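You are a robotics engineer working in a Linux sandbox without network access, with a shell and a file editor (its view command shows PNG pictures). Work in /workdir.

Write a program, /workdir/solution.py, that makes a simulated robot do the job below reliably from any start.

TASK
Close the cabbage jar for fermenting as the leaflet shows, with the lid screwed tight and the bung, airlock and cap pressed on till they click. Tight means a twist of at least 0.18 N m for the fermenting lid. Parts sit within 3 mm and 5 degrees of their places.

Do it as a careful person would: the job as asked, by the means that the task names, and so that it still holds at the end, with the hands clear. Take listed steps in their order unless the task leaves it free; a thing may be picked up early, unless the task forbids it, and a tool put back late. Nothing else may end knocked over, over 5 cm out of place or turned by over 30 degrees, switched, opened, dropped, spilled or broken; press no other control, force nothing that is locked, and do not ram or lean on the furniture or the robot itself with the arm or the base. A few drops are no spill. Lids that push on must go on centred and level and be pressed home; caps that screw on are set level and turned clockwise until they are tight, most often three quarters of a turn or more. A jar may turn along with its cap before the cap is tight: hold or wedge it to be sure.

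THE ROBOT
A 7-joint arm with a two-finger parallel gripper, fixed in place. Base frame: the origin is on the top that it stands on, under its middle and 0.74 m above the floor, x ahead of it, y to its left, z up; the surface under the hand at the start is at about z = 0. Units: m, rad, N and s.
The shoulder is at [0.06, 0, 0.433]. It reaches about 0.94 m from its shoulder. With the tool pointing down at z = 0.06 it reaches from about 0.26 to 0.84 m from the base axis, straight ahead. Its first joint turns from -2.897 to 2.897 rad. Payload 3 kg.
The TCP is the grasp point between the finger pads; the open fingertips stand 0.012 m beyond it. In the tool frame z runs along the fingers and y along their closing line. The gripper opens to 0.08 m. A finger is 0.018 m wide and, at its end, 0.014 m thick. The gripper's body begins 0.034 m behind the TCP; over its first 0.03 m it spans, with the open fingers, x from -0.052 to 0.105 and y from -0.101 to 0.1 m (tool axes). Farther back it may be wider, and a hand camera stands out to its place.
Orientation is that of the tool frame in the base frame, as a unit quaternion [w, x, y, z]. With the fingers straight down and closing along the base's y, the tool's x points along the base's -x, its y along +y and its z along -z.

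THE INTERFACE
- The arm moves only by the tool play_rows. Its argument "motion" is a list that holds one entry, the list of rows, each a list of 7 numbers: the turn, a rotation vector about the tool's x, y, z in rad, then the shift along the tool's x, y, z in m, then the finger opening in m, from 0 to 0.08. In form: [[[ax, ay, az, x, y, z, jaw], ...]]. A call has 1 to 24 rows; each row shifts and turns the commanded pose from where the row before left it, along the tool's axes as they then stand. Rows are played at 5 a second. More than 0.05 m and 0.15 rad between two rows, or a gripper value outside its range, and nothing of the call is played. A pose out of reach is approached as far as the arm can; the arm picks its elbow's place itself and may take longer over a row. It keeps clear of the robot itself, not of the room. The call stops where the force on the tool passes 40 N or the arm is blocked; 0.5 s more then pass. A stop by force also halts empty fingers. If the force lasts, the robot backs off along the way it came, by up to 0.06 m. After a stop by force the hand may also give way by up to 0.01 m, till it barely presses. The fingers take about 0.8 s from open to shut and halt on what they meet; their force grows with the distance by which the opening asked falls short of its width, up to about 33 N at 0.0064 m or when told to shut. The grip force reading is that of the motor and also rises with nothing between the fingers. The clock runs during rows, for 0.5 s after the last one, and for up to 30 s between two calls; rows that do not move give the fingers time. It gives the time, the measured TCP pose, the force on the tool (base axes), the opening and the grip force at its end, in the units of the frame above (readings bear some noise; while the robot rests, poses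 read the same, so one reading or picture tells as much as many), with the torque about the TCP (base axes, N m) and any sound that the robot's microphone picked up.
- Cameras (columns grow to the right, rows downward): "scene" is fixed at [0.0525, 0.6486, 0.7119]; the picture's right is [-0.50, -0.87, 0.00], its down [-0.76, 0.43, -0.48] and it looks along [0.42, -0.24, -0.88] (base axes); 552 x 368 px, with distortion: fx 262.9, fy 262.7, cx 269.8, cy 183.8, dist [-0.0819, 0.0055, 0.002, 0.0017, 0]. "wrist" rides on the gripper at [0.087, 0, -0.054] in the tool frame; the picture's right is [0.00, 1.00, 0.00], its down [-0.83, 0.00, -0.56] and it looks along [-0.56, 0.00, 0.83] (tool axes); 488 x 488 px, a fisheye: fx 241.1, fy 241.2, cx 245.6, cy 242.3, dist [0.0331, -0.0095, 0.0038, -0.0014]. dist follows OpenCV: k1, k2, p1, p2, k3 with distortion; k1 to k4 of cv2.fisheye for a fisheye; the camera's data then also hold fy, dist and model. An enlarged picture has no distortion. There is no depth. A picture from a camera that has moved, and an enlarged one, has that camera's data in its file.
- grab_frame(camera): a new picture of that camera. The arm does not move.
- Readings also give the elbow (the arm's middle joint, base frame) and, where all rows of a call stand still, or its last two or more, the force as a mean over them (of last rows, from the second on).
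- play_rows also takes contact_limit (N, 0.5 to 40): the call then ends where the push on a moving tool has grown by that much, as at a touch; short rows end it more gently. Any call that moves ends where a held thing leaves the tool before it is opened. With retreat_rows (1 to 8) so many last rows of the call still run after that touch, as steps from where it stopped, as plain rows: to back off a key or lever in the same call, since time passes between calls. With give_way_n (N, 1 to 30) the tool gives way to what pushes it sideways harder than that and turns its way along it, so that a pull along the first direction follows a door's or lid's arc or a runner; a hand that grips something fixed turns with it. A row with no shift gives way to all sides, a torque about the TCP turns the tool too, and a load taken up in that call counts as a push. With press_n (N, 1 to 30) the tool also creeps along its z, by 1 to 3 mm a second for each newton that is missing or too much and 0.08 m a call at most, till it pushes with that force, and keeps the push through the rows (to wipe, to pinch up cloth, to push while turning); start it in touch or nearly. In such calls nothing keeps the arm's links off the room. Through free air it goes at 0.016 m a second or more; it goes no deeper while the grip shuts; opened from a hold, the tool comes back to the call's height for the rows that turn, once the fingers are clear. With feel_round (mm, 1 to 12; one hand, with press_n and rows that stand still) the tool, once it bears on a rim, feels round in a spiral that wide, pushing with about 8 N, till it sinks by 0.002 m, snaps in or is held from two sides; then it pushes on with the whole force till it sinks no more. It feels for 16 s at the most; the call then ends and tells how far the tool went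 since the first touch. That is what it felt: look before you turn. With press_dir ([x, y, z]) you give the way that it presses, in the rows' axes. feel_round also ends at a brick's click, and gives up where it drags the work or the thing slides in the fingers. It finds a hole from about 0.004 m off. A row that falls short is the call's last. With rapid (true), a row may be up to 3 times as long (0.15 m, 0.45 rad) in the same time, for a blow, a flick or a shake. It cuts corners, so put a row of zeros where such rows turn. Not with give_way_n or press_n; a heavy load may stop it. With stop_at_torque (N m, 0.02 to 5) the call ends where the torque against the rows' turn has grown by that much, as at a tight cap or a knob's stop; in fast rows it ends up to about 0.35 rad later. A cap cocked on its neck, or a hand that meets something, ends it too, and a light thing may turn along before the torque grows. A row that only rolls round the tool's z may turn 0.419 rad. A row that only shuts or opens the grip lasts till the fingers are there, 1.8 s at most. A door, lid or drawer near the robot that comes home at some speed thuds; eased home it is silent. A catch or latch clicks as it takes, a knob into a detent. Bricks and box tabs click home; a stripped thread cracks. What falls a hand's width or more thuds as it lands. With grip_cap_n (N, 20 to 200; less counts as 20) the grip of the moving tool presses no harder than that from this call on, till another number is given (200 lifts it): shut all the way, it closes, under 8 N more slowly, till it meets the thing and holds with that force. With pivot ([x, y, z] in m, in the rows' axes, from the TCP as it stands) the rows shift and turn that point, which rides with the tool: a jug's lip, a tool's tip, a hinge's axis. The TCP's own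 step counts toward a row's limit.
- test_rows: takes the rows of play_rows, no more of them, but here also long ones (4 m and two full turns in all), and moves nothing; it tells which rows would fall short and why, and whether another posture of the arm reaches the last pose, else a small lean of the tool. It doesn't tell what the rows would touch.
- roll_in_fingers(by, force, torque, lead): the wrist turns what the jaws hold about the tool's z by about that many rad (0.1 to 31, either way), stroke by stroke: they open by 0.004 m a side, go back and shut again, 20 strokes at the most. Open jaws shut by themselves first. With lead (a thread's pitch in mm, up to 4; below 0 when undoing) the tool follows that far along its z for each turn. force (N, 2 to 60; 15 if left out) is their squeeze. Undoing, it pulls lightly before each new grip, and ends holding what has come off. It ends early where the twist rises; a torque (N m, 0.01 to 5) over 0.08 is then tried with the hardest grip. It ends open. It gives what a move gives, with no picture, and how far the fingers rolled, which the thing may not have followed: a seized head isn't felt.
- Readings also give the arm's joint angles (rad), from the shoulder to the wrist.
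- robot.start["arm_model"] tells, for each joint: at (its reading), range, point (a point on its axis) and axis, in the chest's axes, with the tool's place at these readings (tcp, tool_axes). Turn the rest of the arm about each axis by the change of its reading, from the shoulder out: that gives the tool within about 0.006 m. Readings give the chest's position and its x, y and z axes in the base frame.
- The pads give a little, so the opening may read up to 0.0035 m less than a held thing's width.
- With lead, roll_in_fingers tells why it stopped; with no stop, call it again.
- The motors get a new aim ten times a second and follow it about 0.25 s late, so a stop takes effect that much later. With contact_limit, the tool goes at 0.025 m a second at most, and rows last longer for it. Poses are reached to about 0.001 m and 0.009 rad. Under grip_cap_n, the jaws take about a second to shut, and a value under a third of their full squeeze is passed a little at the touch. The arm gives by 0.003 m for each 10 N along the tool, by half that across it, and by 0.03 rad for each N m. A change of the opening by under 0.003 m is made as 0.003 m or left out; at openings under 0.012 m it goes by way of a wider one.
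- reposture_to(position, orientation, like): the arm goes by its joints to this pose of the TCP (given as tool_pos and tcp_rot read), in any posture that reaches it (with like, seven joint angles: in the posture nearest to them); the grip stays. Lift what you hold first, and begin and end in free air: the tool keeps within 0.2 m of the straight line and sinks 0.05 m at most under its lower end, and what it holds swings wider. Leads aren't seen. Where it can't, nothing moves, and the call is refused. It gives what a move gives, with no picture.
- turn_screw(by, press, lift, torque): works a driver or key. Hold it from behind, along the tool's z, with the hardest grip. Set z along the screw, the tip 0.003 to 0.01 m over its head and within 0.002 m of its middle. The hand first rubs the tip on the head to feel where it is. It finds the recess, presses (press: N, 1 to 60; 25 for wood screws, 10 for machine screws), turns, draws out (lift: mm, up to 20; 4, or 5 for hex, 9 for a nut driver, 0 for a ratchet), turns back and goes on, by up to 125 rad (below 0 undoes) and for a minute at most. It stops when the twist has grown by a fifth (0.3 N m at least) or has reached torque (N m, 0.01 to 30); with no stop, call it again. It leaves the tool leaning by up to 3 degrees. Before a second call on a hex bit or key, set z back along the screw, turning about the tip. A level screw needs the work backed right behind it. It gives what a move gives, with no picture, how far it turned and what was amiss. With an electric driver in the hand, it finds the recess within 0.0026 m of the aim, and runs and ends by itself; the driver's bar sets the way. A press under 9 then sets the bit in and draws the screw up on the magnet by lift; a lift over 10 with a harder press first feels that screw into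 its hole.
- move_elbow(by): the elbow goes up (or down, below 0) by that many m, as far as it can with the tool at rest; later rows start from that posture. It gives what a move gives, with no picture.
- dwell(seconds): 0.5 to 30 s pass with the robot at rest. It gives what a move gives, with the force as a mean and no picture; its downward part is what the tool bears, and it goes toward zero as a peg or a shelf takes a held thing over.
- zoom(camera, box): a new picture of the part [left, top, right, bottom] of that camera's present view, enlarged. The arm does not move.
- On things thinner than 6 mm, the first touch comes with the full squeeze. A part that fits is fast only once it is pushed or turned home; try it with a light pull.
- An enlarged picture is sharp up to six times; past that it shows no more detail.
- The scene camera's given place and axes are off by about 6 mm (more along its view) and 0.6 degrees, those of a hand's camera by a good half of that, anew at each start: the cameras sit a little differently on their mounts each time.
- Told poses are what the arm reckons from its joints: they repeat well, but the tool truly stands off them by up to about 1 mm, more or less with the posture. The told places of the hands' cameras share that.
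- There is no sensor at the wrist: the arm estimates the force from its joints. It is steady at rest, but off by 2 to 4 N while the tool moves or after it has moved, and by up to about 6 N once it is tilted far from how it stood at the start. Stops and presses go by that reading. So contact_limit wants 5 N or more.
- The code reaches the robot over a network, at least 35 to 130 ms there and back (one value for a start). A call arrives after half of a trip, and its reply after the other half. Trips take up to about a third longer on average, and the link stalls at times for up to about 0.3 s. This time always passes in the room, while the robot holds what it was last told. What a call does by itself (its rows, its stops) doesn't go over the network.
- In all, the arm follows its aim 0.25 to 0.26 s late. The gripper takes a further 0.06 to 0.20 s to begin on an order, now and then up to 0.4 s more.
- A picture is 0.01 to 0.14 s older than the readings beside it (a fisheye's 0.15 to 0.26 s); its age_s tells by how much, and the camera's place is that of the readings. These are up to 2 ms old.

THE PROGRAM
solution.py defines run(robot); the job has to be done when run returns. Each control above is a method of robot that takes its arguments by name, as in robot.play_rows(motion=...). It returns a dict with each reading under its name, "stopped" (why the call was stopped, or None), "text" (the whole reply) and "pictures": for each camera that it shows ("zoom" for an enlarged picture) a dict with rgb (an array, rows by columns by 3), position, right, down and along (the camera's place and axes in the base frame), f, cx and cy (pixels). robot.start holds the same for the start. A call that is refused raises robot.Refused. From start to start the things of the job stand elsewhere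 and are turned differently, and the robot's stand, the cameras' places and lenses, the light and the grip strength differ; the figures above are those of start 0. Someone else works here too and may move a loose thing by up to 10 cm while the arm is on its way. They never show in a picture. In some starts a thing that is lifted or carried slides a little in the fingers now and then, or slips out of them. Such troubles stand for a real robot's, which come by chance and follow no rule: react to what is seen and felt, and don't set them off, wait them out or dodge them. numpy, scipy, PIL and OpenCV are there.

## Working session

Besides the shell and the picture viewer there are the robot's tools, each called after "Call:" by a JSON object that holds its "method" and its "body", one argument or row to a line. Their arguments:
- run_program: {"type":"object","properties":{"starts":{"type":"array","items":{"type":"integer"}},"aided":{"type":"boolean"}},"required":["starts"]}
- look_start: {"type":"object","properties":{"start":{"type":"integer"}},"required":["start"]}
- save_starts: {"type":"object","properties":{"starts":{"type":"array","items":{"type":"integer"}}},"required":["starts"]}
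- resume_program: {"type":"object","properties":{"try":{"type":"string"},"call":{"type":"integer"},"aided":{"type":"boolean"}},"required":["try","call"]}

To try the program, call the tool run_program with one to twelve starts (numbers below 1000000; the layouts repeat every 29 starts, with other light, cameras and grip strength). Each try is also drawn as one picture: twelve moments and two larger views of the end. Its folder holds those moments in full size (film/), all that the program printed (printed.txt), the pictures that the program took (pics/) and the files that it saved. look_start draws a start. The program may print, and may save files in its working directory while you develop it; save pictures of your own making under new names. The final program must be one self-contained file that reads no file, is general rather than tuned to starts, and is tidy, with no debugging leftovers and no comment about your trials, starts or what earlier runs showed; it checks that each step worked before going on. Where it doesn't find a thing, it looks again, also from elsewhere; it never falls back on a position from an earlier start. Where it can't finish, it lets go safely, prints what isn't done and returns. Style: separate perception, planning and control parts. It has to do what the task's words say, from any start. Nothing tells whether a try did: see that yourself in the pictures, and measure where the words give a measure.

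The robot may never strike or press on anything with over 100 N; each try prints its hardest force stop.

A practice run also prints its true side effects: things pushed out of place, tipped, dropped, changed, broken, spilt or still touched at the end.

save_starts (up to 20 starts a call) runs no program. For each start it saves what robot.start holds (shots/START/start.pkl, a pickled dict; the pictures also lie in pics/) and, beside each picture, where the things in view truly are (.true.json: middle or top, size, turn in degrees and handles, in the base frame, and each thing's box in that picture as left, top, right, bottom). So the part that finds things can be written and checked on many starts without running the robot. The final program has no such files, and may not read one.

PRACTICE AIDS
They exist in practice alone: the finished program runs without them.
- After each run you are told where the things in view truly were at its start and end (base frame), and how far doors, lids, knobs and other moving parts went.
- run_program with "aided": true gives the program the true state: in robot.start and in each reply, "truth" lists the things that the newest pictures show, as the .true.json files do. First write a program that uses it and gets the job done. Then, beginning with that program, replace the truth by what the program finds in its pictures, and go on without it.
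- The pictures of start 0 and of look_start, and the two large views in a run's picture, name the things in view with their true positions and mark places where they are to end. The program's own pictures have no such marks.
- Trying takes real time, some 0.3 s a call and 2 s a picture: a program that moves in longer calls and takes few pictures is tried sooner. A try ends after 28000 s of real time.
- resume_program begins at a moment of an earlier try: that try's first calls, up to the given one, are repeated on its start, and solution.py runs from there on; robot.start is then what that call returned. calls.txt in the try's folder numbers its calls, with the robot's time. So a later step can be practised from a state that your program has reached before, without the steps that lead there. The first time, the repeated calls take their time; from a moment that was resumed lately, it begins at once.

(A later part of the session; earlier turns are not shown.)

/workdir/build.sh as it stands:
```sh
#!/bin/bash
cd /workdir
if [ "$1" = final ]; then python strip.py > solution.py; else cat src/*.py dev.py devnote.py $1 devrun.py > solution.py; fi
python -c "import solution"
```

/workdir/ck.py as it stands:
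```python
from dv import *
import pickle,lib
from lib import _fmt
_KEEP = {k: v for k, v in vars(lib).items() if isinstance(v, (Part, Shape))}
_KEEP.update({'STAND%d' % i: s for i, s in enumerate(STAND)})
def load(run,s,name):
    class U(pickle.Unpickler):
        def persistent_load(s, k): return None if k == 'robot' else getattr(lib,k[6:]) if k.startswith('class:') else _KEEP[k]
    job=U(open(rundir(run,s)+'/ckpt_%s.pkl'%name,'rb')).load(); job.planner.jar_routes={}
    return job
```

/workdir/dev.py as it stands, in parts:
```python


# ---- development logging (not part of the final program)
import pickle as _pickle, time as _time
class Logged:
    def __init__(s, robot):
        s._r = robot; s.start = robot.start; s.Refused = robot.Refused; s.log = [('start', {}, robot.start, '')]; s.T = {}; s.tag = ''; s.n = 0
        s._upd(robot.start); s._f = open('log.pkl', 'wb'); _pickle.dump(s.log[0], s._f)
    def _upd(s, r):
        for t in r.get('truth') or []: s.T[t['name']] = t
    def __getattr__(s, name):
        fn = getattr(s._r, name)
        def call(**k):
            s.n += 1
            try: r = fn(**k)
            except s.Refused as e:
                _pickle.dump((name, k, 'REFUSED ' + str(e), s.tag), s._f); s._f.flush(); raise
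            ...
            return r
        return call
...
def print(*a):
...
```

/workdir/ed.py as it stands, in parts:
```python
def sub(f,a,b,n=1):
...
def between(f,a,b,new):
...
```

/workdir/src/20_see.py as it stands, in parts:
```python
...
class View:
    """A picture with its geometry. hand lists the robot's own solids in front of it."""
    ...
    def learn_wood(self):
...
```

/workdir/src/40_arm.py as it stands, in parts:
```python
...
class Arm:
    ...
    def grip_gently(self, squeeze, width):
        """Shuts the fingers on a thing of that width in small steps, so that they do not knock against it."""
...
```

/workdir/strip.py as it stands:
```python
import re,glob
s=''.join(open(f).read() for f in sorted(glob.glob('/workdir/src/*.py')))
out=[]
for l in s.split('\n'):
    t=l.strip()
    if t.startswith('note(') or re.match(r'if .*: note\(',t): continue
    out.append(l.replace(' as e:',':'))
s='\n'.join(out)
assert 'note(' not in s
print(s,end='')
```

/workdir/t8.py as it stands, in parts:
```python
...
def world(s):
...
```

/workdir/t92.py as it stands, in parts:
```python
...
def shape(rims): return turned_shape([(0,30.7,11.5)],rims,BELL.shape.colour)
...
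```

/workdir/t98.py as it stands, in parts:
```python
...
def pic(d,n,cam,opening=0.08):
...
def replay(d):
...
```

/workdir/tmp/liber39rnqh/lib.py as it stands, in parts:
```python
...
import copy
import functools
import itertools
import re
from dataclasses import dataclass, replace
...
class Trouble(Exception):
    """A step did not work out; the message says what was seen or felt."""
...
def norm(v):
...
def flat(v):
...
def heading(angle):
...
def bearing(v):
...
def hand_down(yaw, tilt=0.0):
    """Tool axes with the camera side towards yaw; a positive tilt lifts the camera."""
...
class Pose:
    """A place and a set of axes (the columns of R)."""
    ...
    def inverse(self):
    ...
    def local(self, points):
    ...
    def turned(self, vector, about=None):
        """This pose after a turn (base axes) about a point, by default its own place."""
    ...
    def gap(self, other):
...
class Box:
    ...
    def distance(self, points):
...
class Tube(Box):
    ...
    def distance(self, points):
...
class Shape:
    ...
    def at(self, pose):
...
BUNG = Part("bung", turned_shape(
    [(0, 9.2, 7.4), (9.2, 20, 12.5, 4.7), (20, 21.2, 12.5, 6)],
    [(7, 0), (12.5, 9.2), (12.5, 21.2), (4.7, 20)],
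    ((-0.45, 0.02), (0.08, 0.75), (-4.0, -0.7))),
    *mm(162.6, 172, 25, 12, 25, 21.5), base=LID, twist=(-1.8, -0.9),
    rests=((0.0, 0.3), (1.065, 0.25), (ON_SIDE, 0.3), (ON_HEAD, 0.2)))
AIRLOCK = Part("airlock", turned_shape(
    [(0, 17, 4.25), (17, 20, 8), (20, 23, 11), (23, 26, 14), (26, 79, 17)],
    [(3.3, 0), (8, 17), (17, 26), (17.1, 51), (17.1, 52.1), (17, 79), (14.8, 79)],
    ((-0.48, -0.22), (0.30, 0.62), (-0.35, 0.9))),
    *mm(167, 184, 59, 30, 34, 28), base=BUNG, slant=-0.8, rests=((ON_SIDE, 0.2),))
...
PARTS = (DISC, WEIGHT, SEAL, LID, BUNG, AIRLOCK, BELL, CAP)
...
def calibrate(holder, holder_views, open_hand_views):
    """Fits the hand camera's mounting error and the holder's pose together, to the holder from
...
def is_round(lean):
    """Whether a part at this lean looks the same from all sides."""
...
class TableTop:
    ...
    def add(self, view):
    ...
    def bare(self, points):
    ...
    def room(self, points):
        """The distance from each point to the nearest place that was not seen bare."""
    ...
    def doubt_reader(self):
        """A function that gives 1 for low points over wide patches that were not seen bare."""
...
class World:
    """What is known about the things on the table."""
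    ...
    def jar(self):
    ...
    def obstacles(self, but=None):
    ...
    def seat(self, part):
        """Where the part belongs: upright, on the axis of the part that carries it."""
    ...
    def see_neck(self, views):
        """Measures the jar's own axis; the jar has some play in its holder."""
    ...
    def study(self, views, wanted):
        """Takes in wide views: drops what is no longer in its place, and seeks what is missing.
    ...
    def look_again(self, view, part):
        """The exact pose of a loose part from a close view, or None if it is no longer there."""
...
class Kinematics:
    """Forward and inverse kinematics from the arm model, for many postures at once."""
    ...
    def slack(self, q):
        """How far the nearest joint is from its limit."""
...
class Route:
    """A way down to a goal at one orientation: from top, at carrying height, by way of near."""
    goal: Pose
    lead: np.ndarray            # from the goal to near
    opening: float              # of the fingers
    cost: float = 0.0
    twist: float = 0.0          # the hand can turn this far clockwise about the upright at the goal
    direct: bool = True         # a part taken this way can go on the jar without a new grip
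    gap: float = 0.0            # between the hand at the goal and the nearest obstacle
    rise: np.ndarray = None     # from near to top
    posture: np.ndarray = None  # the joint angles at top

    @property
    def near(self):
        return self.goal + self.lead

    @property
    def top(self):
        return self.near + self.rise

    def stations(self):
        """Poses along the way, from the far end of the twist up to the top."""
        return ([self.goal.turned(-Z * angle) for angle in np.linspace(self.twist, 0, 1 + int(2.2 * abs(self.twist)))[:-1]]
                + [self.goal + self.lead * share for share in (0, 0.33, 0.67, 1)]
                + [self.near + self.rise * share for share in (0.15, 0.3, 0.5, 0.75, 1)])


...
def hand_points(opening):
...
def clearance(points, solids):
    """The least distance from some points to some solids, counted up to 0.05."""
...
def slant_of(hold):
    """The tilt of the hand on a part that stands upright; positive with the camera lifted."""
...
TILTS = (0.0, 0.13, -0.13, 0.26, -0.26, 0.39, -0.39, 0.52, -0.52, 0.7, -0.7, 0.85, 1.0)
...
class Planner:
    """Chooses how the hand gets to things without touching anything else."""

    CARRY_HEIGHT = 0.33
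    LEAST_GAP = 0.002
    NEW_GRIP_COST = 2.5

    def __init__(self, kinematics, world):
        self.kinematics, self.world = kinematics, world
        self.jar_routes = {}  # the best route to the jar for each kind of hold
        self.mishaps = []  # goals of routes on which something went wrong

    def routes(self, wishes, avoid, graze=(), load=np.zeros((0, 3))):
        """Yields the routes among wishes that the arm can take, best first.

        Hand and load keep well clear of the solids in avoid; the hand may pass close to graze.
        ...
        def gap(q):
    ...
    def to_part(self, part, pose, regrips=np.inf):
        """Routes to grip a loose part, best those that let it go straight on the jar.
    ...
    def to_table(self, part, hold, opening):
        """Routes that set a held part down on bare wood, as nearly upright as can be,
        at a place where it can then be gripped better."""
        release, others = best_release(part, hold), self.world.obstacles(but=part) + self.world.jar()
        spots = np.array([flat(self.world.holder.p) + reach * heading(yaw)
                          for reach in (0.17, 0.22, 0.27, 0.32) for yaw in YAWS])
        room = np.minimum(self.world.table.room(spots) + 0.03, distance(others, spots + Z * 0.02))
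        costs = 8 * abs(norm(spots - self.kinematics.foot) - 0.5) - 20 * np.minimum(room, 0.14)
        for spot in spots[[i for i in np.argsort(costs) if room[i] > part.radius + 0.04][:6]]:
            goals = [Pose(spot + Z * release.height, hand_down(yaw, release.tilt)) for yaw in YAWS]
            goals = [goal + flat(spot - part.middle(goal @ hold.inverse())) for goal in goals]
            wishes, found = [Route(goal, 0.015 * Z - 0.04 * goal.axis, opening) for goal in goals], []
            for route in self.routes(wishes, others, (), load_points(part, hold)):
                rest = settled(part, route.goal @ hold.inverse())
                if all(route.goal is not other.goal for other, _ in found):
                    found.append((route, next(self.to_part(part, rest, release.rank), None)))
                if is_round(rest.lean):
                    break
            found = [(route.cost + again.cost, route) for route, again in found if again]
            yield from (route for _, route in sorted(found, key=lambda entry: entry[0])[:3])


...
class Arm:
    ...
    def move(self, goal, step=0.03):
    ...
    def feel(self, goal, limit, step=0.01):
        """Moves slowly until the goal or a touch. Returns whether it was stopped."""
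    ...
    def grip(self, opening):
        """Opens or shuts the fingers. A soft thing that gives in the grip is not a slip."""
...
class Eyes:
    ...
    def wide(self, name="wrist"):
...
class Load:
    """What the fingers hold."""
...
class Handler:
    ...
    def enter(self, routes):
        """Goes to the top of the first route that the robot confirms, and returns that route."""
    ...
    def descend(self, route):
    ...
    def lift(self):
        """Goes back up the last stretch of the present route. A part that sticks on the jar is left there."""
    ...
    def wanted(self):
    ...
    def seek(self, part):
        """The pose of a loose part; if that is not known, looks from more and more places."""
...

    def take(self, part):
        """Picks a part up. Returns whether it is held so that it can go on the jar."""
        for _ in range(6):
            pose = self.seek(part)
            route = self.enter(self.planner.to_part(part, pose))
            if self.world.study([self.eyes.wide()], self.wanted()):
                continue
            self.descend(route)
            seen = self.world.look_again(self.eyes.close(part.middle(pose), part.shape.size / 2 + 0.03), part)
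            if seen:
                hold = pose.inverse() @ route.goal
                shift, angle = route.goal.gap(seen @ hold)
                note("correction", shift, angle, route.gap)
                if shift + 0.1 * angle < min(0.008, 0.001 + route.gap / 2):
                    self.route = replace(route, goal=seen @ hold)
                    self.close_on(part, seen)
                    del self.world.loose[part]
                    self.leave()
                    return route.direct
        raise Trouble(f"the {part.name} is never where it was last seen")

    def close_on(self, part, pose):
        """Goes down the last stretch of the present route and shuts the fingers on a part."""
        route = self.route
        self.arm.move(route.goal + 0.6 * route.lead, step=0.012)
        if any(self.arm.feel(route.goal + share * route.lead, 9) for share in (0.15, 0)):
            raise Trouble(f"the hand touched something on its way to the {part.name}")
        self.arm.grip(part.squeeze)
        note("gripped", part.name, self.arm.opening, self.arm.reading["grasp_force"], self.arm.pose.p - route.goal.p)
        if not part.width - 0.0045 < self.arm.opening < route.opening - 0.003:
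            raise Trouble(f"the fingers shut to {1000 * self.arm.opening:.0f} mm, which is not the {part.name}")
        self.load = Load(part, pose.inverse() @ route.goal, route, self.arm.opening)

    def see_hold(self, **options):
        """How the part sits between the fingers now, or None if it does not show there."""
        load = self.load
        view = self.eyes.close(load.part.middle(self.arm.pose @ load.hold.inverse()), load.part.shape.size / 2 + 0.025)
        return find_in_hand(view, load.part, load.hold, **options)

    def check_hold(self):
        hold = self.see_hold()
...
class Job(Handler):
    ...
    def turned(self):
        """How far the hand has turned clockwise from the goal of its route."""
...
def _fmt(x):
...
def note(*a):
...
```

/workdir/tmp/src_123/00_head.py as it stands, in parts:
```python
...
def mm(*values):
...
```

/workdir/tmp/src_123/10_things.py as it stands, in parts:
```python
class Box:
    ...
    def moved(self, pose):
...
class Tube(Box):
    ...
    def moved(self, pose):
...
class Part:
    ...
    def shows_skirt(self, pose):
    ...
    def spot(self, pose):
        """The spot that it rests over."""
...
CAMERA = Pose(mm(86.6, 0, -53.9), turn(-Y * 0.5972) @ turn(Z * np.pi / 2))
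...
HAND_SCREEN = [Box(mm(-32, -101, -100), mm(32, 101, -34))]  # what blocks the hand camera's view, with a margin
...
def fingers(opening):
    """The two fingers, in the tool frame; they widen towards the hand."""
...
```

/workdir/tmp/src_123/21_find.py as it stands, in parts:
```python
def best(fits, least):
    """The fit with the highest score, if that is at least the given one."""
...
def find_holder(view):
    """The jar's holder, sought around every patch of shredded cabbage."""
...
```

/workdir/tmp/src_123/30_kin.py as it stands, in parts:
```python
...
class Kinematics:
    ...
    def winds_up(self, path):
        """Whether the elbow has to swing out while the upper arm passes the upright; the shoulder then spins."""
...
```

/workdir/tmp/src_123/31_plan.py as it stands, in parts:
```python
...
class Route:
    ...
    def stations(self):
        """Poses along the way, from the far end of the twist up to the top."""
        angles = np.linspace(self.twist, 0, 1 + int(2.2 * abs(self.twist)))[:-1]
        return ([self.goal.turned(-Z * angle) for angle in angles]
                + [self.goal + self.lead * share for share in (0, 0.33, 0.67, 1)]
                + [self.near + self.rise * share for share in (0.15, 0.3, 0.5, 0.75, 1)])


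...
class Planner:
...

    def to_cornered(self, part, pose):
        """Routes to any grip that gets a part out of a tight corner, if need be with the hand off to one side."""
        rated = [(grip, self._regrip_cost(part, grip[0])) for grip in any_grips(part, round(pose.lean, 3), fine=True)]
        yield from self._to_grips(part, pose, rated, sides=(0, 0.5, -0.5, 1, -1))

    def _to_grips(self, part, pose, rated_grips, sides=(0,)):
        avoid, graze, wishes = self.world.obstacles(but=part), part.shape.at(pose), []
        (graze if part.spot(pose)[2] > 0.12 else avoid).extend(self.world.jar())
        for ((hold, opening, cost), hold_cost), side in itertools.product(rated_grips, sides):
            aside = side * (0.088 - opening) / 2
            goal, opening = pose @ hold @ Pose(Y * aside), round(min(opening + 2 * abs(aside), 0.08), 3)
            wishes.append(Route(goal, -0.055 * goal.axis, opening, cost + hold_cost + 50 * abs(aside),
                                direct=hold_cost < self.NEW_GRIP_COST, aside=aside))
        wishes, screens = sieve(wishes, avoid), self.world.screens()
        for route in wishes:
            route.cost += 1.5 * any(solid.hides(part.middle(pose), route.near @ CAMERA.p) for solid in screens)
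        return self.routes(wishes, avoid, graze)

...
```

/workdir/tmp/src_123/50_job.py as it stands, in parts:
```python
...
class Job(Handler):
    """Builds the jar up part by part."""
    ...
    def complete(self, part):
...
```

```bash
cd /workdir && python - <<'E'
from ed import *
sub('head','import functools\n','import functools\nimport heapq\n')
sub('plan','''    direct: bool = True ''','''    shove: float = 0.0          # from the goal, the hand goes on this far along its closing line
    direct: bool = True ''')
sub('plan','''from the far end of the twist up to the top."""''','''from the far end of the twist or the shove up to the top."""''')
sub('plan','''        return ([self.goal.turned(-Z * angle) for angle in angles]
''','''        return ([self.goal.turned(-Z * angle) for angle in angles]
                + [self.goal @ Pose(Y * self.shove * share) for share in (1, 0.75, 0.5, 0.25) if self.shove]
''')
sub('plan','''    NEW_GRIP_COST = 2.5
''','''    NEW_GRIP_COST = 2.5
    SHOVE_COST = 4.0
''')
sub('plan','''    def _to_grips(self,''','''    def to_shove(self, part, pose):
        """Routes on which the shut fingers slide a hemmed-in airlock endwise, out to where it has room.
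        It is too long to be gripped well by its ends, as other parts can be."""
        others, middle, wishes = self.world.obstacles(but=part) + self.world.jar(), part.middle(pose), []
        if part is not AIRLOCK or is_round(pose.lean) or part.spot(pose)[2] > 0.005 or distance(others, middle) > 0.05:
            return []
        skin = np.concatenate([solid.skin(0.008) for solid in part.shape.at(pose)])
        for end, veer in itertools.product((pose.axis, -pose.axis), (0, 0.15, -0.15)):
            way = bearing(-end) + veer
            shifts = np.arange(0.02, 0.2, 0.01)[:, None] * heading(way)
            free = np.cumprod([clearance(skin + shift, others) > -0.003 for shift in shifts]) > 0
            lengths = norm(shifts[free & (self._room(flat(middle + shifts), others) > 0.06)])[:1] + 0.012
            start = middle + end * part.height / 2 - 0.027 * heading(way)
            for length, side, tilt in itertools.product(lengths, (1, -1), TILTS):
                goal = Pose(start, hand_down(way + side * np.pi / 2, tilt)) @ Pose(-0.007 * Z)
                cost = self.SHOVE_COST + 0.4 * abs(tilt) + 3 * abs(veer) + 5 * length + (end @ pose.axis < 0)
                wishes.append(Route(goal, -0.055 * goal.axis, 0.0, cost, shove=side * length))
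        return self.routes(wishes, others)

    def _room(self, spots, solids):
        """How far some spots on the table are from the solids, and from where it was not seen bare."""
        return np.minimum(self.world.table.room(spots) + 0.03, distance(solids, spots + Z * 0.02))

    def _to_grips(self,''')
sub('plan','''        room = np.minimum(self.world.table.room(spots) + 0.03, distance(others, spots + Z * 0.02))
''','''        room = self._room(spots, others)
''')
sub('plan','''    def to_cornered(self''','''    def to_loose(self, part, pose):
        """Routes to grip a loose part, or to shove it to where that is easier; whichever is better first."""
        yield from heapq.merge(self.to_part(part, pose), self.to_shove(part, pose), key=lambda route: route.cost)
        yield from self.to_cornered(part, pose)

    def to_cornered(self''')
between('job','    def take(self, part):','    def see_hold','''    def take(self, part):
        """Picks a part up. Returns False if the hand finds no clear way to it."""
        for _ in range(6):
            pose = self.seek(part)
            try:
                route = self.enter(self.planner.to_loose(part, pose))
            except NoWay:
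                return False
            if self.world.study([self.eyes.wide()], self.wanted()):
                continue
            self.descend(route)
            seen = self.world.look_again(self.eyes.close(part.middle(pose), part.shape.size / 2 + 0.03), part)
            if not seen:
                continue
            goal = seen @ pose.inverse() @ route.goal
            shift, angle = route.goal.gap(goal)
            note("correction", shift, angle, route.gap)
            if shift + 0.1 * angle < min(0.008, 0.001 + route.gap / 2):
                self.route = replace(route, goal=goal)
                if not route.shove:
                    self.pick(part, seen)
                    return True
                self.shove(part)
        raise Trouble(f"the {part.name} is never where it was last seen")

    def reach_down(self, part):
        """Feels its way down the last stretch of the present route, to a part."""
        route = self.route
        self.arm.move(route.goal + 0.6 * route.lead, step=0.012)
        if any(self.arm.feel(route.goal + share * route.lead, 9) for share in (0.15, 0)):
            raise Trouble(f"the hand touched something on its way to the {part.name}")
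        if self.arm.pose.gap(route.goal)[0] > 0.005:
            raise Trouble(f"the arm cannot reach down to the {part.name}")

    def shove(self, part):
        """Slides a part over the table. It has to be found anew, and the same shove is then less welcome."""
        self.reach_down(part)
        self.planner.mishaps.append(self.route.goal)
        del self.world.loose[part]
        stopped = self.arm.feel(self.route.stations()[0], 8)
        note("shoved", stopped, self.route.goal.local(self.arm.pose.p) * 1000, self.route.shove, self.arm.reading["wrist_force"])
        self.arm.move(self.route.goal, step=0.015)

    def pick(self, part, pose):
        self.close_on(part, pose)
        del self.world.loose[part]
        self.lift()
        self.check_opening(part, pose)

    def close_on(self, part, pose):
        """Goes down to a part and shuts the fingers on it."""
        route = self.route
        self.reach_down(part)
        if part in self.world.fitted:
            self.arm.grip_gently(part.squeeze, part.width)
        else:
            self.arm.grip(part.squeeze)
        note("gripped", part.name, self.arm.opening, self.arm.reading["grasp_force"], self.arm.pose.p - route.goal.p)
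        self.check_opening(part, pose)
        self.load = Load(part, pose.inverse() @ route.goal @ Pose(-Y * route.aside), route, self.arm.opening)

    def check_opening(self, part, pose):
        least = 0.001 if part.shows_skirt(pose) else part.width - (0.007 if part is BUNG else 0.0045)
        if not least < self.arm.opening < self.route.opening - 0.003:
            raise Trouble(f"the fingers shut to {1000 * self.arm.opening:.0f} mm, which is not the {part.name}")

''')
sub('job','    def shove(self, part):','    def shove(self, part):')
E
grep -n "Route(" src/*.py | cut -c1-170
cat > t104.py <<'E'
from t98 import *
from lib import _fmt
d='runs/127_start318'
cam,views,close,fit=replay(d)
w=World(); w.holder=calibrate(fit.pose,close,views); w.see_neck(close[::2]); w.study(views,PARTS)
for p in PARTS[:5]: w.loose.pop(p); w.fitted[p]=w.seat(p)
pl=Planner(Kinematics(pickle.load(open('shots/318/start.pkl','rb'))),w)
for n in ('384','404','443','549','769'):
    for m in ('396','425'): w.table.add(pic(d,m+'_wrist',cam))
    pose=w.look_again(pic(d,n+'_zoom',cam),AIRLOCK); print(n,_fmt(pose))
    t=time.time()
    for f in (pl.to_part,pl.to_shove,pl.to_loose):
        r=next(iter(f(AIRLOCK,pose)),None); print('  ',f.__name__,r and _fmt(r),r and (round(r.gap,4),round(r.shove,3),r.opening),round(time.time()-t,1))
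pickle.dump(0,open('tmp/x','wb'))
E
python t104.py 2>&1 | grep -v "^  \." | cut -c1-200 | head -40
```

```text
src/31_plan.py:295:        routes = [Route(pose, np.zeros(3), 0.08, cost) for pose, cost in wishes]
src/31_plan.py:320:            wishes = [Route(seat @ Pose(R=turn(Z * yaw)) @ hold, lead, part.width + part.ease, twist=twist)
src/31_plan.py:362:                wishes.append(Route(goal, -0.055 * goal.axis, 0.0, cost, shove=side * length))
src/31_plan.py:375:            wishes.append(Route(goal, -0.055 * goal.axis, opening, cost + hold_cost + 50 * abs(aside),
src/31_plan.py:409:            wishes = [Route(pose @ hold, lead, part.width + part.ease, 5 * cost, twist)
src/31_plan.py:427:        route = self._rises(Route(retreat[-1], 0.04 * Z, 0.04), hand)[0]
src/31_plan.py:448:            wishes, found = [Route(goal, 0.015 * Z - 0.04 * goal.axis, opening) for goal in goals], []
384 (318.9 214.9 17.0 | 28.4 -49.8 0.0)
   to_part [cost 12.32 goal [325. 186.  18.] yaw 180 tilt -20 tw 0.0 REGRIP q [ 2.3 -1.2 -1.3  2.5 -1.5  1.5  1.7]] (np.float64(0.0052), 0.0, np.float64(0.077)) 1.6
   to_shove [cost 6.93 goal [374. 125.  24.] yaw -142 tilt -6 tw 0.0 direct q [-0.2 -0.6  0.6  2.8  0.5  0.8 -0.6]] (np.float64(0.011), np.float64(0.102), 0.0) 2.2
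   to_loose [cost 6.93 goal [374. 125.  24.] yaw -142 tilt -6 tw 0.0 direct q [-0.2 -0.6  0.6  2.8  0.5  0.8 -0.6]] (np.float64(0.011), np.float64(0.102), 0.0) 3.4
404 (319.6 191.7 17.0 | 41.8 -39.2 0.0)
   to_part [cost 7.92 goal [355. 159.  39.] yaw -133 tilt -20 tw 0.0 REGRIP q [ 0.5 -0.2 -0.4  2.6  0.4  0.5 -1. ]] (np.float64(0.0128), 0.0, np.float64(0.077)) 0.6
   to_shove None None 1.0
   to_loose [cost 7.92 goal [355. 159.  39.] yaw -133 tilt -20 tw 0.0 REGRIP q [ 0.5 -0.2 -0.4  2.6  0.4  0.5 -1. ]] (np.float64(0.0128), 0.0, np.float64(0.077)) 2.1
443 (322.2 193.1 17.0 | 39.1 -41.9 0.0)
   to_part [cost 7.66 goal [356. 156.  39.] yaw -122 tilt -20 tw 0.0 REGRIP q [ 0.6 -0.2 -0.2  2.6  0.4  0.5 -0.9]] (np.float64(0.0042), 0.0, np.float64(0.077)) 0.6
   to_shove [cost 9.62 goal [393. 114.  24.] yaw -137 tilt -17 tw 0.0 direct q [ 0.3 -0.3 -0.3  2.7  0.2  0.5 -0.9]] (np.float64(0.0077), np.float64(0.122), 0.0) 1.1
   to_loose [cost 7.66 goal [356. 156.  39.] yaw -122 tilt -20 tw 0.0 REGRIP q [ 0.6 -0.2 -0.2  2.6  0.4  0.5 -0.9]] (np.float64(0.0042), 0.0, np.float64(0.077)) 2.2
549 (328.8 194.7 17.0 | 38.5 -42.4 0.0)
   to_part None None 0.4
   to_shove [cost 9.72 goal [399. 115.  24.] yaw -138 tilt -17 tw 0.0 direct q [ 0.3 -0.3 -0.3  2.7  0.2  0.5 -0.9]] (np.float64(0.007), np.float64(0.122), 0.0) 0.7
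   to_loose [cost 9.72 goal [399. 115.  24.] yaw -138 tilt -17 tw 0.0 direct q [ 0.3 -0.3 -0.3  2.7  0.2  0.5 -0.9]] (np.float64(0.007), np.float64(0.122), 0.0) 1.5
769 None
Traceback (most recent call last):
  File "/workdir/t104.py", line 13, in <module>
    r=next(iter(f(AIRLOCK,pose)),None); print('  ',f.__name__,r and _fmt(r),r and (round(r.gap,4),round(r.shove,3),r.opening),round(time.time()-t,1))
  File "/workdir/tmp/libb7yt00fs/lib.py", line 1602, in to_part
    grips = (standing_grips(part) if pose.lean < 0.7 else skirt_grips(part) if part.shows_skirt(pose)
                                     ^^^^^^^^^
AttributeError: 'NoneType' object has no attribute 'lean'
```

```bash
cd /workdir && cat > t105.py <<'E'
from t98 import *
from lib import _fmt
d='runs/127_start318'
cam,views,close,fit=replay(d)
w=World(); w.holder=calibrate(fit.pose,close,views); w.see_neck(close[::2]); w.study(views,PARTS)
for p in PARTS[:5]: w.loose.pop(p); w.fitted[p]=w.seat(p)
pl=Planner(Kinematics(pickle.load(open('shots/318/start.pkl','rb'))),w)
print(_fmt(w.holder),bearing(w.holder.R[:,0]),_fmt(w.leaflet),np.degrees(bearing(w.leaflet.R[:,0])),{p.name:_fmt(q) for p,q in w.loose.items()})
for m in ('396','425'): w.table.add(pic(d,m+'_wrist',cam))
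orig=pl.routes
def spy(wishes,avoid,*a):
    doubt=w.table.doubt_reader()
    for r in wishes:
        pts=r.goal@hand_points(0.0); g=clearance(pts,avoid)
        if g>-0.002 and abs(slant_of(r.goal))<0.55: print('    ',np.round(r.goal.p*1000),round(np.degrees(bearing(r.goal.R[:,0]))),round(np.degrees(slant_of(r.goal))),'c %.2f gap %.1f doubt %.2f'%(r.cost,g*1000,doubt(pts).mean()),'minz %.0f'%(pts[:,2].min()*1000),'st',[round(clearance(s@hand_points(0.0),avoid)*1000) for s in (replace(r,rise=Z*0.2)).stations()[:10]], round(r.shove,3))
    return orig(wishes,avoid,*a)
pl.routes=spy
for n in ('384','404','443'):
    pose=w.look_again(pic(d,n+'_zoom',cam),AIRLOCK); print(n,_fmt(pose))
    if n!='384':
        for r in itertools.islice(pl.to_shove(AIRLOCK,pose),3): print(_fmt(r), pl.kinematics.slack(r.path).min(), pl.kinematics.winds_up(r.path))
E
python t105.py 2>&1 | grep -v "^  \." | cut -c1-260 | head -60
```

```text
(435.2 215.7 0.0 | 0.0 0.0 57.3) 0.7834886788231509 (668.5 162.6 0.0 | 0.0 0.0 57.3) -131.82048162117127 {'airlock': '(317.3 212.1 17.0 | 31.1 -48.1 0.0)', 'bell': '(318.8 81.8 -0.0 | 0.0 0.0 57.3)', 'cap': '(323.2 -96.3 0.0 | 0.0 0.0 57.3)'}
384 (318.9 214.9 17.0 | 28.4 -49.8 0.0)
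404 (319.6 191.7 17.0 | 41.8 -39.2 0.0)
     [396. 119.  24.] -133 -6 c 4.60 gap 0.5 doubt 0.02 minz 11 st [6, 4, 3, 2, 1, 3, 5, 11, 11, 36] 0.112
     [396. 118.  24.] -133 -11 c 4.64 gap -0.1 doubt 0.01 minz 10 st [11, 10, 9, 8, 0, 4, 11, 17, 23, 38] 0.112
     [396. 118.  24.] -133 -17 c 4.68 gap -0.5 doubt 0.00 minz 10 st [17, 16, 8, 8, -1, 6, 14, 22, 31, 40] 0.112
     [395. 117.  23.] -133 -23 c 4.72 gap 2.4 doubt 0.00 minz 9 st [18, 17, 0, 0, 2, 11, 20, 29, 36, 44] 0.112
     [395. 117.  23.] -133 -30 c 4.77 gap -1.9 doubt 0.00 minz 0 st [18, 17, -7, -7, -2, 9, 27, 39, 44, 50] 0.112
     [399. 121.  24.] -125 -11 c 5.04 gap -0.8 doubt 0.03 minz 10 st [19, 14, 10, 5, -1, 3, 9, 15, 22, 35] 0.102
     [398. 121.  24.] -125 -17 c 5.08 gap -0.3 doubt 0.02 minz 10 st [25, 9, 8, 8, 0, 4, 9, 15, 25, 35] 0.102
     [398. 120.  23.] -125 -23 c 5.12 gap 0.2 doubt 0.01 minz 9 st [25, 3, 2, 2, 0, 3, 10, 16, 26, 36] 0.102
     [398. 119.  23.] -125 -30 c 5.17 gap -0.4 doubt 0.01 minz 0 st [25, 0, -7, -6, 0, 4, 11, 20, 28, 37] 0.102
     [394. 116.  24.] -142 0 c 5.06 gap -1.9 doubt 0.01 minz 12 st [5, -9, -9, -5, -2, -2, -2, 4, 4, 30] 0.122
     [393. 116.  24.] -142 -6 c 5.10 gap 3.5 doubt 0.00 minz 11 st [6, -3, -4, 0, 3, 5, 7, 14, 14, 37] 0.122
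     [393. 116.  24.] -142 -11 c 5.14 gap 9.3 doubt 0.00 minz 10 st [6, 1, 2, 6, 9, 13, 17, 24, 25, 45] 0.122
     [392. 115.  24.] -142 -17 c 5.18 gap 7.6 doubt 0.00 minz 10 st [6, 7, 9, 8, 8, 21, 26, 34, 36, 50] 0.122
     [392. 115.  23.] -142 -23 c 5.22 gap 0.3 doubt 0.00 minz 9 st [6, 7, 9, 0, 0, 17, 35, 45, 47, 50] 0.122
443 (322.2 193.1 17.0 | 39.1 -41.9 0.0)
     [394. 116.  24.] -137 0 c 4.61 gap -1.0 doubt 0.02 minz 12 st [9, -2, -2, -1, -1, 0, 0, 4, 4, 30] 0.122
     [394. 115.  24.] -137 -6 c 4.65 gap 1.3 doubt 0.01 minz 11 st [10, 3, 3, 4, 1, 3, 9, 14, 15, 36] 0.122
     [393. 115.  24.] -137 -11 c 4.69 gap 4.6 doubt 0.00 minz 10 st [13, 9, 9, 10, 5, 9, 16, 23, 26, 40] 0.122
     [393. 114.  24.] -137 -17 c 4.73 gap 7.7 doubt 0.00 minz 10 st [16, 15, 9, 8, 8, 15, 23, 31, 37, 45] 0.122
     [392. 114.  23.] -137 -23 c 4.77 gap 3.0 doubt 0.00 minz 9 st [16, 16, 3, 3, 3, 18, 30, 39, 45, 50] 0.122
     [397. 118.  24.] -128 -6 c 5.05 gap -0.4 doubt 0.02 minz 11 st [14, 9, 6, 3, 0, 3, 5, 12, 13, 36] 0.112
     [396. 117.  24.] -128 -11 c 5.09 gap -0.6 doubt 0.02 minz 10 st [19, 15, 12, 9, -1, 3, 10, 16, 25, 36] 0.112
     [396. 117.  24.] -128 -17 c 5.13 gap -0.7 doubt 0.01 minz 10 st [25, 16, 8, 8, -1, 4, 10, 17, 27, 37] 0.112
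     [396. 116.  23.] -128 -23 c 5.17 gap -0.7 doubt 0.01 minz 9 st [27, 13, 3, 3, -1, 4, 13, 22, 30, 39] 0.112
     [395. 116.  23.] -128 -30 c 5.22 gap -0.1 doubt 0.00 minz 0 st [25, 12, -5, -7, 0, 9, 20, 30, 36, 43] 0.112
     [391. 113.  24.] -146 0 c 5.06 gap 1.4 doubt 0.00 minz 12 st [0, -9, -10, -4, 1, 1, 1, 6, 9, 31] 0.122
     [391. 113.  24.] -146 -6 c 5.10 gap 6.7 doubt 0.00 minz 11 st [1, -6, -4, 1, 7, 9, 10, 16, 18, 39] 0.122
     [390. 112.  24.] -146 -11 c 5.14 gap 12.6 doubt 0.00 minz 10 st [2, 0, 1, 7, 13, 16, 20, 27, 29, 47] 0.122
     [390. 112.  24.] -146 -17 c 5.18 gap 7.8 doubt 0.00 minz 10 st [3, 4, 8, 8, 8, 24, 29, 38, 39, 50] 0.122
     [389. 112.  23.] -146 -23 c 5.22 gap 3.1 doubt 0.00 minz 9 st [3, 4, 10, 3, 3, 18, 37, 48, 50, 50] 0.122
[cost 9.62 goal [393. 114.  24.] yaw -137 tilt -17 tw 0.0 direct q [ 0.3 -0.3 -0.3  2.7  0.2  0.5 -0.9]] 0.08386536484541018 False
```

```bash
cd /workdir && python - <<'E'
from ed import *
between('plan','''            start = middle + end * part.height''','''        return self.routes(wishes, others)
''','''            start, blunt = middle + end * part.height / 2 - 0.027 * heading(way), end @ pose.axis > 0
            for length, side, tilt, off in itertools.product(lengths, (1, -1), TILTS, mm(0, 4, -4, 8, -8)):
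                goal = Pose(start, hand_down(way + side * np.pi / 2, tilt)) @ Pose((off, 0, -0.007))
                cost = self.SHOVE_COST + 0.4 * abs(tilt) + 3 * abs(veer) + 5 * length + 60 * abs(off) + (not blunt)
                if blunt or not off:
                    wishes.append(Route(goal, -0.055 * goal.axis, 0.0, cost, shove=side * length))
''')
sub('plan','SHOVE_COST = 4.0','SHOVE_COST = 2.0')
E
sed -i "s/('384','404','443','549','769')/('384','404','443','549','683')/" t104.py; python t104.py 2>&1 | grep -v "^  \." | cut -c1-200 | head -40
cat > x39.py <<'E'

def run(robot):
    import json, glob, os
    from PIL import Image
    now, st = robot.start, _pickle.load(open('/workdir/shots/318/start.pkl', 'rb'))
    robot.start = st
    job = Job(robot); robot.start = now
    job.arm.reading, job.arm.at_rest, job.arm.trim = now, False, Pose()
    cam, w, d = job.eyes.cameras['wrist'], job.world, '/workdir/runs/127_start318/pics/'
    cam.mount, cam.mounts_read = CAMERA @ Pose(Z * 0.0011), 9
    def pic(n):
        p = json.load(open(d + n + '.json')); p['rgb'] = np.array(Image.open(d + n + '.png').convert('RGB'))
        v = View(p, cam); v.hand = [s.moved(v.tool) for s in HAND_SCREEN + fingers(0.08)]
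        if 'wrist' in n: v.learn_wood()
        return v
    views = [pic('%03d_wrist' % n) for n in (0, 3, 7, 12, 15, 19)]
    close = [pic('%03d_zoom' % n) for n in (23, 27, 30)]
    w.holder = calibrate(best([find_holder(v) for v in views[-2:]], 0).pose, close, views)
    w.see_neck(close[::2]); w.study(views, PARTS)
    for p in PARTS[:5]: w.loose.pop(p); w.fitted[p] = w.seat(p)
    for n in (242, 318, 370): w.table.add(pic('%03d_wrist' % n))
    w.loose.pop(AIRLOCK)
    job.complete(AIRLOCK)
    print('done')
E
grep -n "class Logged" -A32 dev.py | head -60; ./build.sh x39.py
```

```text
384 (318.9 214.9 17.0 | 28.4 -49.8 0.0)
   to_part [cost 12.32 goal [325. 186.  18.] yaw 180 tilt -20 tw 0.0 REGRIP q [ 2.3 -1.2 -1.3  2.5 -1.5  1.5  1.7]] (np.float64(0.0052), 0.0, np.float64(0.077)) 1.7
   to_shove [cost 4.45 goal [364. 119.  23.] yaw -150 tilt -6 tw 0.0 direct q [ 0.  -0.5  0.4  2.8  0.3  0.7 -0.4]] (np.float64(0.0207), np.float64(0.102), 0.0) 3.1
   to_loose [cost 4.45 goal [364. 119.  23.] yaw -150 tilt -6 tw 0.0 direct q [ 0.  -0.5  0.4  2.8  0.3  0.7 -0.4]] (np.float64(0.0207), np.float64(0.102), 0.0) 5.2
404 (319.6 191.7 17.0 | 41.8 -39.2 0.0)
   to_part [cost 7.92 goal [355. 159.  39.] yaw -133 tilt -20 tw 0.0 REGRIP q [ 0.5 -0.2 -0.4  2.6  0.4  0.5 -1. ]] (np.float64(0.0128), 0.0, np.float64(0.077)) 0.6
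   to_shove [cost 5.49 goal [387. 111.  23.] yaw -142 tilt -6 tw 0.0 direct q [ 0.1 -0.5  0.2  2.8  0.2  0.7 -0.5]] (np.float64(0.0114), np.float64(0.122), 0.0) 2.0
   to_loose [cost 5.49 goal [387. 111.  23.] yaw -142 tilt -6 tw 0.0 direct q [ 0.1 -0.5  0.2  2.8  0.2  0.7 -0.5]] (np.float64(0.0114), np.float64(0.122), 0.0) 4.0
443 (322.2 193.1 17.0 | 39.1 -41.9 0.0)
   to_part [cost 7.66 goal [356. 156.  39.] yaw -122 tilt -20 tw 0.0 REGRIP q [ 0.6 -0.2 -0.2  2.6  0.4  0.5 -0.9]] (np.float64(0.0042), 0.0, np.float64(0.077)) 0.6
   to_shove [cost 5.71 goal [388. 110.  23.] yaw -137 tilt -6 tw 0.0 direct q [ 0.  -0.5  0.3  2.8  0.3  0.7 -0.7]] (np.float64(0.0082), np.float64(0.122), 0.0) 2.1
   to_loose [cost 5.71 goal [388. 110.  23.] yaw -137 tilt -6 tw 0.0 direct q [ 0.  -0.5  0.3  2.8  0.3  0.7 -0.7]] (np.float64(0.0082), np.float64(0.122), 0.0) 4.2
549 (328.8 194.7 17.0 | 38.5 -42.4 0.0)
   to_part None None 0.4
   to_shove [cost 5.90 goal [394. 110.  23.] yaw -138 tilt -6 tw 0.0 direct q [ 0.1 -0.5  0.2  2.8  0.2  0.7 -0.6]] (np.float64(0.0058), np.float64(0.122), 0.0) 1.4
   to_loose [cost 5.90 goal [394. 110.  23.] yaw -138 tilt -6 tw 0.0 direct q [ 0.1 -0.5  0.2  2.8  0.2  0.7 -0.6]] (np.float64(0.0058), np.float64(0.122), 0.0) 2.7
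683 (338.2 189.3 17.0 | 38.7 -42.3 0.0)
   to_part [cost 12.32 goal [371. 154.  39.] yaw -138 tilt -25 tw 0.0 REGRIP q [ 0.  -0.1  0.1  2.6  0.7  0.5 -1.2]] (np.float64(0.0044), 0.0, np.float64(0.077)) 0.5
   to_shove [cost 7.24 goal [403. 105.  23.] yaw -138 tilt -6 tw 0.0 direct q [ 0.1 -0.5  0.2  2.8  0.2  0.7 -0.6]] (np.float64(0.0021), np.float64(0.132), 0.0) 1.7
   to_loose [cost 7.24 goal [403. 105.  23.] yaw -138 tilt -6 tw 0.0 direct q [ 0.1 -0.5  0.2  2.8  0.2  0.7 -0.6]] (np.float64(0.0021), np.float64(0.132), 0.0) 3.4
5:class Logged:
6-    def __init__(s, robot):
7-        s._r = robot; s.start = robot.start; s.Refused = robot.Refused; s.log = [('start', {}, robot.start, '')]; s.T = {}; s.tag = ''; s.n = 0
8-        s._upd(robot.start); s._f = open('log.pkl', 'wb'); _pickle.dump(s.log[0], s._f)
9-    def _upd(s, r):
10-        for t in r.get('truth') or []: s.T[t['name']] = t
11-    def __getattr__(s, name):
12-        fn = getattr(s._r, name)
13-        def call(**k):
14-            s.n += 1
15-            try: r = fn(**k)
16-            except s.Refused as e:
17-                _pickle.dump((name, k, 'REFUSED ' + str(e), s.tag), s._f); s._f.flush(); raise
18-            s._upd(r); _pickle.dump((name, k, r, s.tag), s._f); s._f.flush()
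19-            return r
20-        return call
21-_out = open('dev.txt', 'w')
22-import builtins as _b
23-def print(*a):
24-    _b.print(*a, file=_out, flush=True)
```

Call:
{"method": "resume_program", "body": {
  "try": "127_start318",
  "call": 383
}}

```text
start 318: the program ran to its end; ended at 829 s after 107 calls; force stops 0; side effects: none; picture: runs/131_start318/film.png
truly, at the start (base frame, m): follower disc middle [0.551, 0.328, 0.025], turned -135.0 degrees; stoneware weight middle [0.439, 0.488, 0.02], turned -62.0 degrees; rim seal middle [0.589, 0.581, 0.006], turned 124.0 degrees; airlock bell middle [0.32, 0.083, 0.016], turned -43.0 degrees; fermenting lid middle [0.303, 0.342, 0.021], turned 14.0 degrees; rubber bung middle [0.361, 0.111, 0.011], turned -136.0 degrees; airlock middle [0.338, 0.18, 0.017], turned 120.0 degrees; airlock cap middle [0.325, -0.096, 0.008], turned -85.0 degrees
truly, at the end (base frame, m): follower disc middle [0.435, 0.215, 0.119], turned 145.0 degrees; stoneware weight middle [0.435, 0.215, 0.119], turned -87.0 degrees; airlock bell middle [0.32, 0.083, 0.016], turned -43.0 degrees; fermenting lid middle [0.435, 0.216, 0.151], turned 32.0 degrees; rubber bung middle [0.435, 0.216, 0.173], turned -55.0 degrees; airlock middle [0.435, 0.216, 0.206], turned 20.0 degrees; airlock cap middle [0.325, -0.096, 0.008], turned -85.0 degrees; cabbage jar middle [0.435, 0.216, 0.079], turned -140.0 degrees; leaflet middle [0.667, 0.167, 0.133], turned -132.0 degrees
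done
```

```bash
cd /workdir; cp solution.py tmp/dev_131.py; cp tmp/final_125.py solution.py; cut -c1-190 runs/131_start318/dev.txt | grep -v "lowered\|at mouth\|pressed\|eased" | tail -45
```

```text
  . 0 calibrated 3 6 [np.float64(0.19442250703174152), np.float64(0.1361515954899082)]
  . 0 neck <e0.68 c0.00 s1.00> (0.0 0.2 -0.6 | 0.0 0.0 57.3)
  . 0 clutter True <e0.69 c0.50 s1.00> (262.3 -428.9 68.0 | -3.6 23.8 52.0)
  . 0 located follower disc <e0.86 c0.96 s1.00> (550.9 326.3 0.0 | 0.0 0.0 57.3) 1
  . 0 located weight <e0.85 c0.58 s1.00> (439.5 487.1 0.0 | 0.0 0.0 57.3) 1
  . 0 located rim seal <e0.72 c0.98 s1.00> (589.2 578.7 0.0 | 0.0 0.0 57.3) 1
  . 0 located lid <e0.91 c0.47 s1.00> (303.3 341.4 0.0 | 0.0 0.0 57.3) 1
  . 0 located bung <e0.63 c0.85 s1.00> (359.4 109.9 -0.0 | 0.0 0.0 57.3) 1
  . 0 located airlock <e0.60 c0.72 s1.00> (317.8 212.3 17.0 | 29.7 -49.0 0.0) 1
  . 0 located bell <e0.95 c0.86 s1.00> (319.0 81.9 -0.0 | 0.0 0.0 57.3) 1
  . 0 located cap <e0.93 c0.71 s1.00> (323.4 -96.4 0.0 | 0.0 0.0 57.3) 1
  . 0 route [cost 0.42 goal [384. 267. 400.] yaw -140 tilt 13 tw 0.0 direct q [ 0.7 -0.2 -0.   2.4 -0.   1.2  0. ]] (-1, -1)
  . 3 located airlock <e0.45 c0.68 s1.00> (349.9 159.6 79.0 | 0.0 0.0 -57.3) 1
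  . 3 route [cost 6.18 goal [350. 160.  39.] yaw -120 tilt -20 tw 0.0 REGRIP q [ 0.7 -0.2 -0.3  2.6  0.4  0.5 -1. ]] (-1, -1)
  . 11 close look airlock <e0.21 c0.07 s1.00> 1.6<e0.96 c0.72 s1.00> 1.6<e0.96 c0.72 s1.00> 1.6<e0.96 c0.72 s1.00>
  . 11 correction 0.02298 1.732 0.007896
  . 11 route [cost 5.66 goal [389. 110.  24.] yaw -137 tilt 0 tw 0.0 direct q [ 0.  -0.5  0.3  2.8  0.2  0.8 -0.6]] (-1, -1)
  . 20 close look airlock <e0.85 c0.53 s1.00> 1.6<e0.85 c0.53 s1.00> 1.6<e0.85 c0.53 s1.00> 1.6<e0.85 c0.53 s1.00>
  . 20 correction 0.0002138 0.002982 0.00439
  . 24 shoved False [1.35 121.49 -0.72] 0.122 [2.0, -3.0, 1.4]
  . 25 route [cost 0.42 goal [398. 249. 400.] yaw -144 tilt 13 tw 0.0 direct q [ 0.6 -0.2 -0.   2.4 -0.   1.2  0. ]] (-1, -1)
  . 30 located airlock <e0.68 c0.57 s1.00> (242.2 267.9 17.0 | 43.4 -37.5 0.0) 1
  . 30 route [cost 3.26 goal [282. 233.  17.] yaw 139 tilt -0 tw 0.0 REGRIP q [ 0.8 -0.5 -0.   2.8 -0.   0.8  1.5]] (-1, -1)
  . 38 close look airlock <e0.91 c0.34 s1.00> 1.6<e0.90 c0.34 s1.00> 1.6<e0.90 c0.34 s1.00> 1.6<e0.90 c0.34 s1.00>
  . 38 correction 0.001324 0.0419 0.03107
  . 42 gripped airlock 0.0325 25.8 [-0.0011 0.0001 -0]
  . 43 route [cost 0.42 goal [312. 443.  17.] yaw 150 tilt 0 tw 0.0 direct q [ 1.1 -0.  -0.   2.3 -0.   0.8  1.6]] (-3, -3)
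  . 53 route [cost 1.25 goal [317. 440.  18.] yaw 150 tilt 46 tw 0.0 direct q [ 0.8  0.2 -0.1  2.2  0.8  1.3  0.8]] (-1, -1)
  . 61 close look airlock <e0.92 c0.47 s1.00> 1.6<e0.92 c0.47 s1.00> 1.6<e0.92 c0.47 s1.00>
  . 61 correction 0.000507 0.008528 0.05
  . 65 gripped airlock 0.0332 34.9 [0.0004 -0.0002 0.0003]
  . 66 route [cost 0.42 goal [436. 217. 226.] yaw 30 tilt -44 tw 0.0 direct q [ 0.5  0.2 -0.   1.9 -0.   1.8 -3.1]] (-2, -4)
  . 73 in hand airlock <e0.83 c0.53 s0.74> shift [0.57 -0.38 0.62] turn [0.36 0.02 -0.35] 0.83/0.0 0.82/0.0
  . 79 route [cost 0.42 goal [435. 216. 226.] yaw -60 tilt 0 tw 0.0 direct q [ 0.5 -0.2 -0.   2.6 -0.   0.8 -1.6]] (-1, -1)
  . 93 gripped airlock 0.0334 34.8 [-0.0002 -0.0005 -0.0008]
  . 99 route [cost 0.42 goal [435. 216. 344.] yaw -90 tilt 0 tw 0.0 direct q [ 0.5 -0.2 -0.   2.6 -0.   0.8 -1. ]] (-1, -1)
  . 104 route [cost 0.92 goal [435. 216. 344.] yaw 90 tilt 0 tw 0.0 direct q [-0.2 -0.3  0.8  2.6  0.3  0.8  1.9]] (-1, -1)
  . 107 on jar airlock <e0.83 c0.53 s1.00> (-0.0 -0.1 0.3 | 0.1 -0.1 57.3)
done
  . 107 cpu 70.07 MB 610
```

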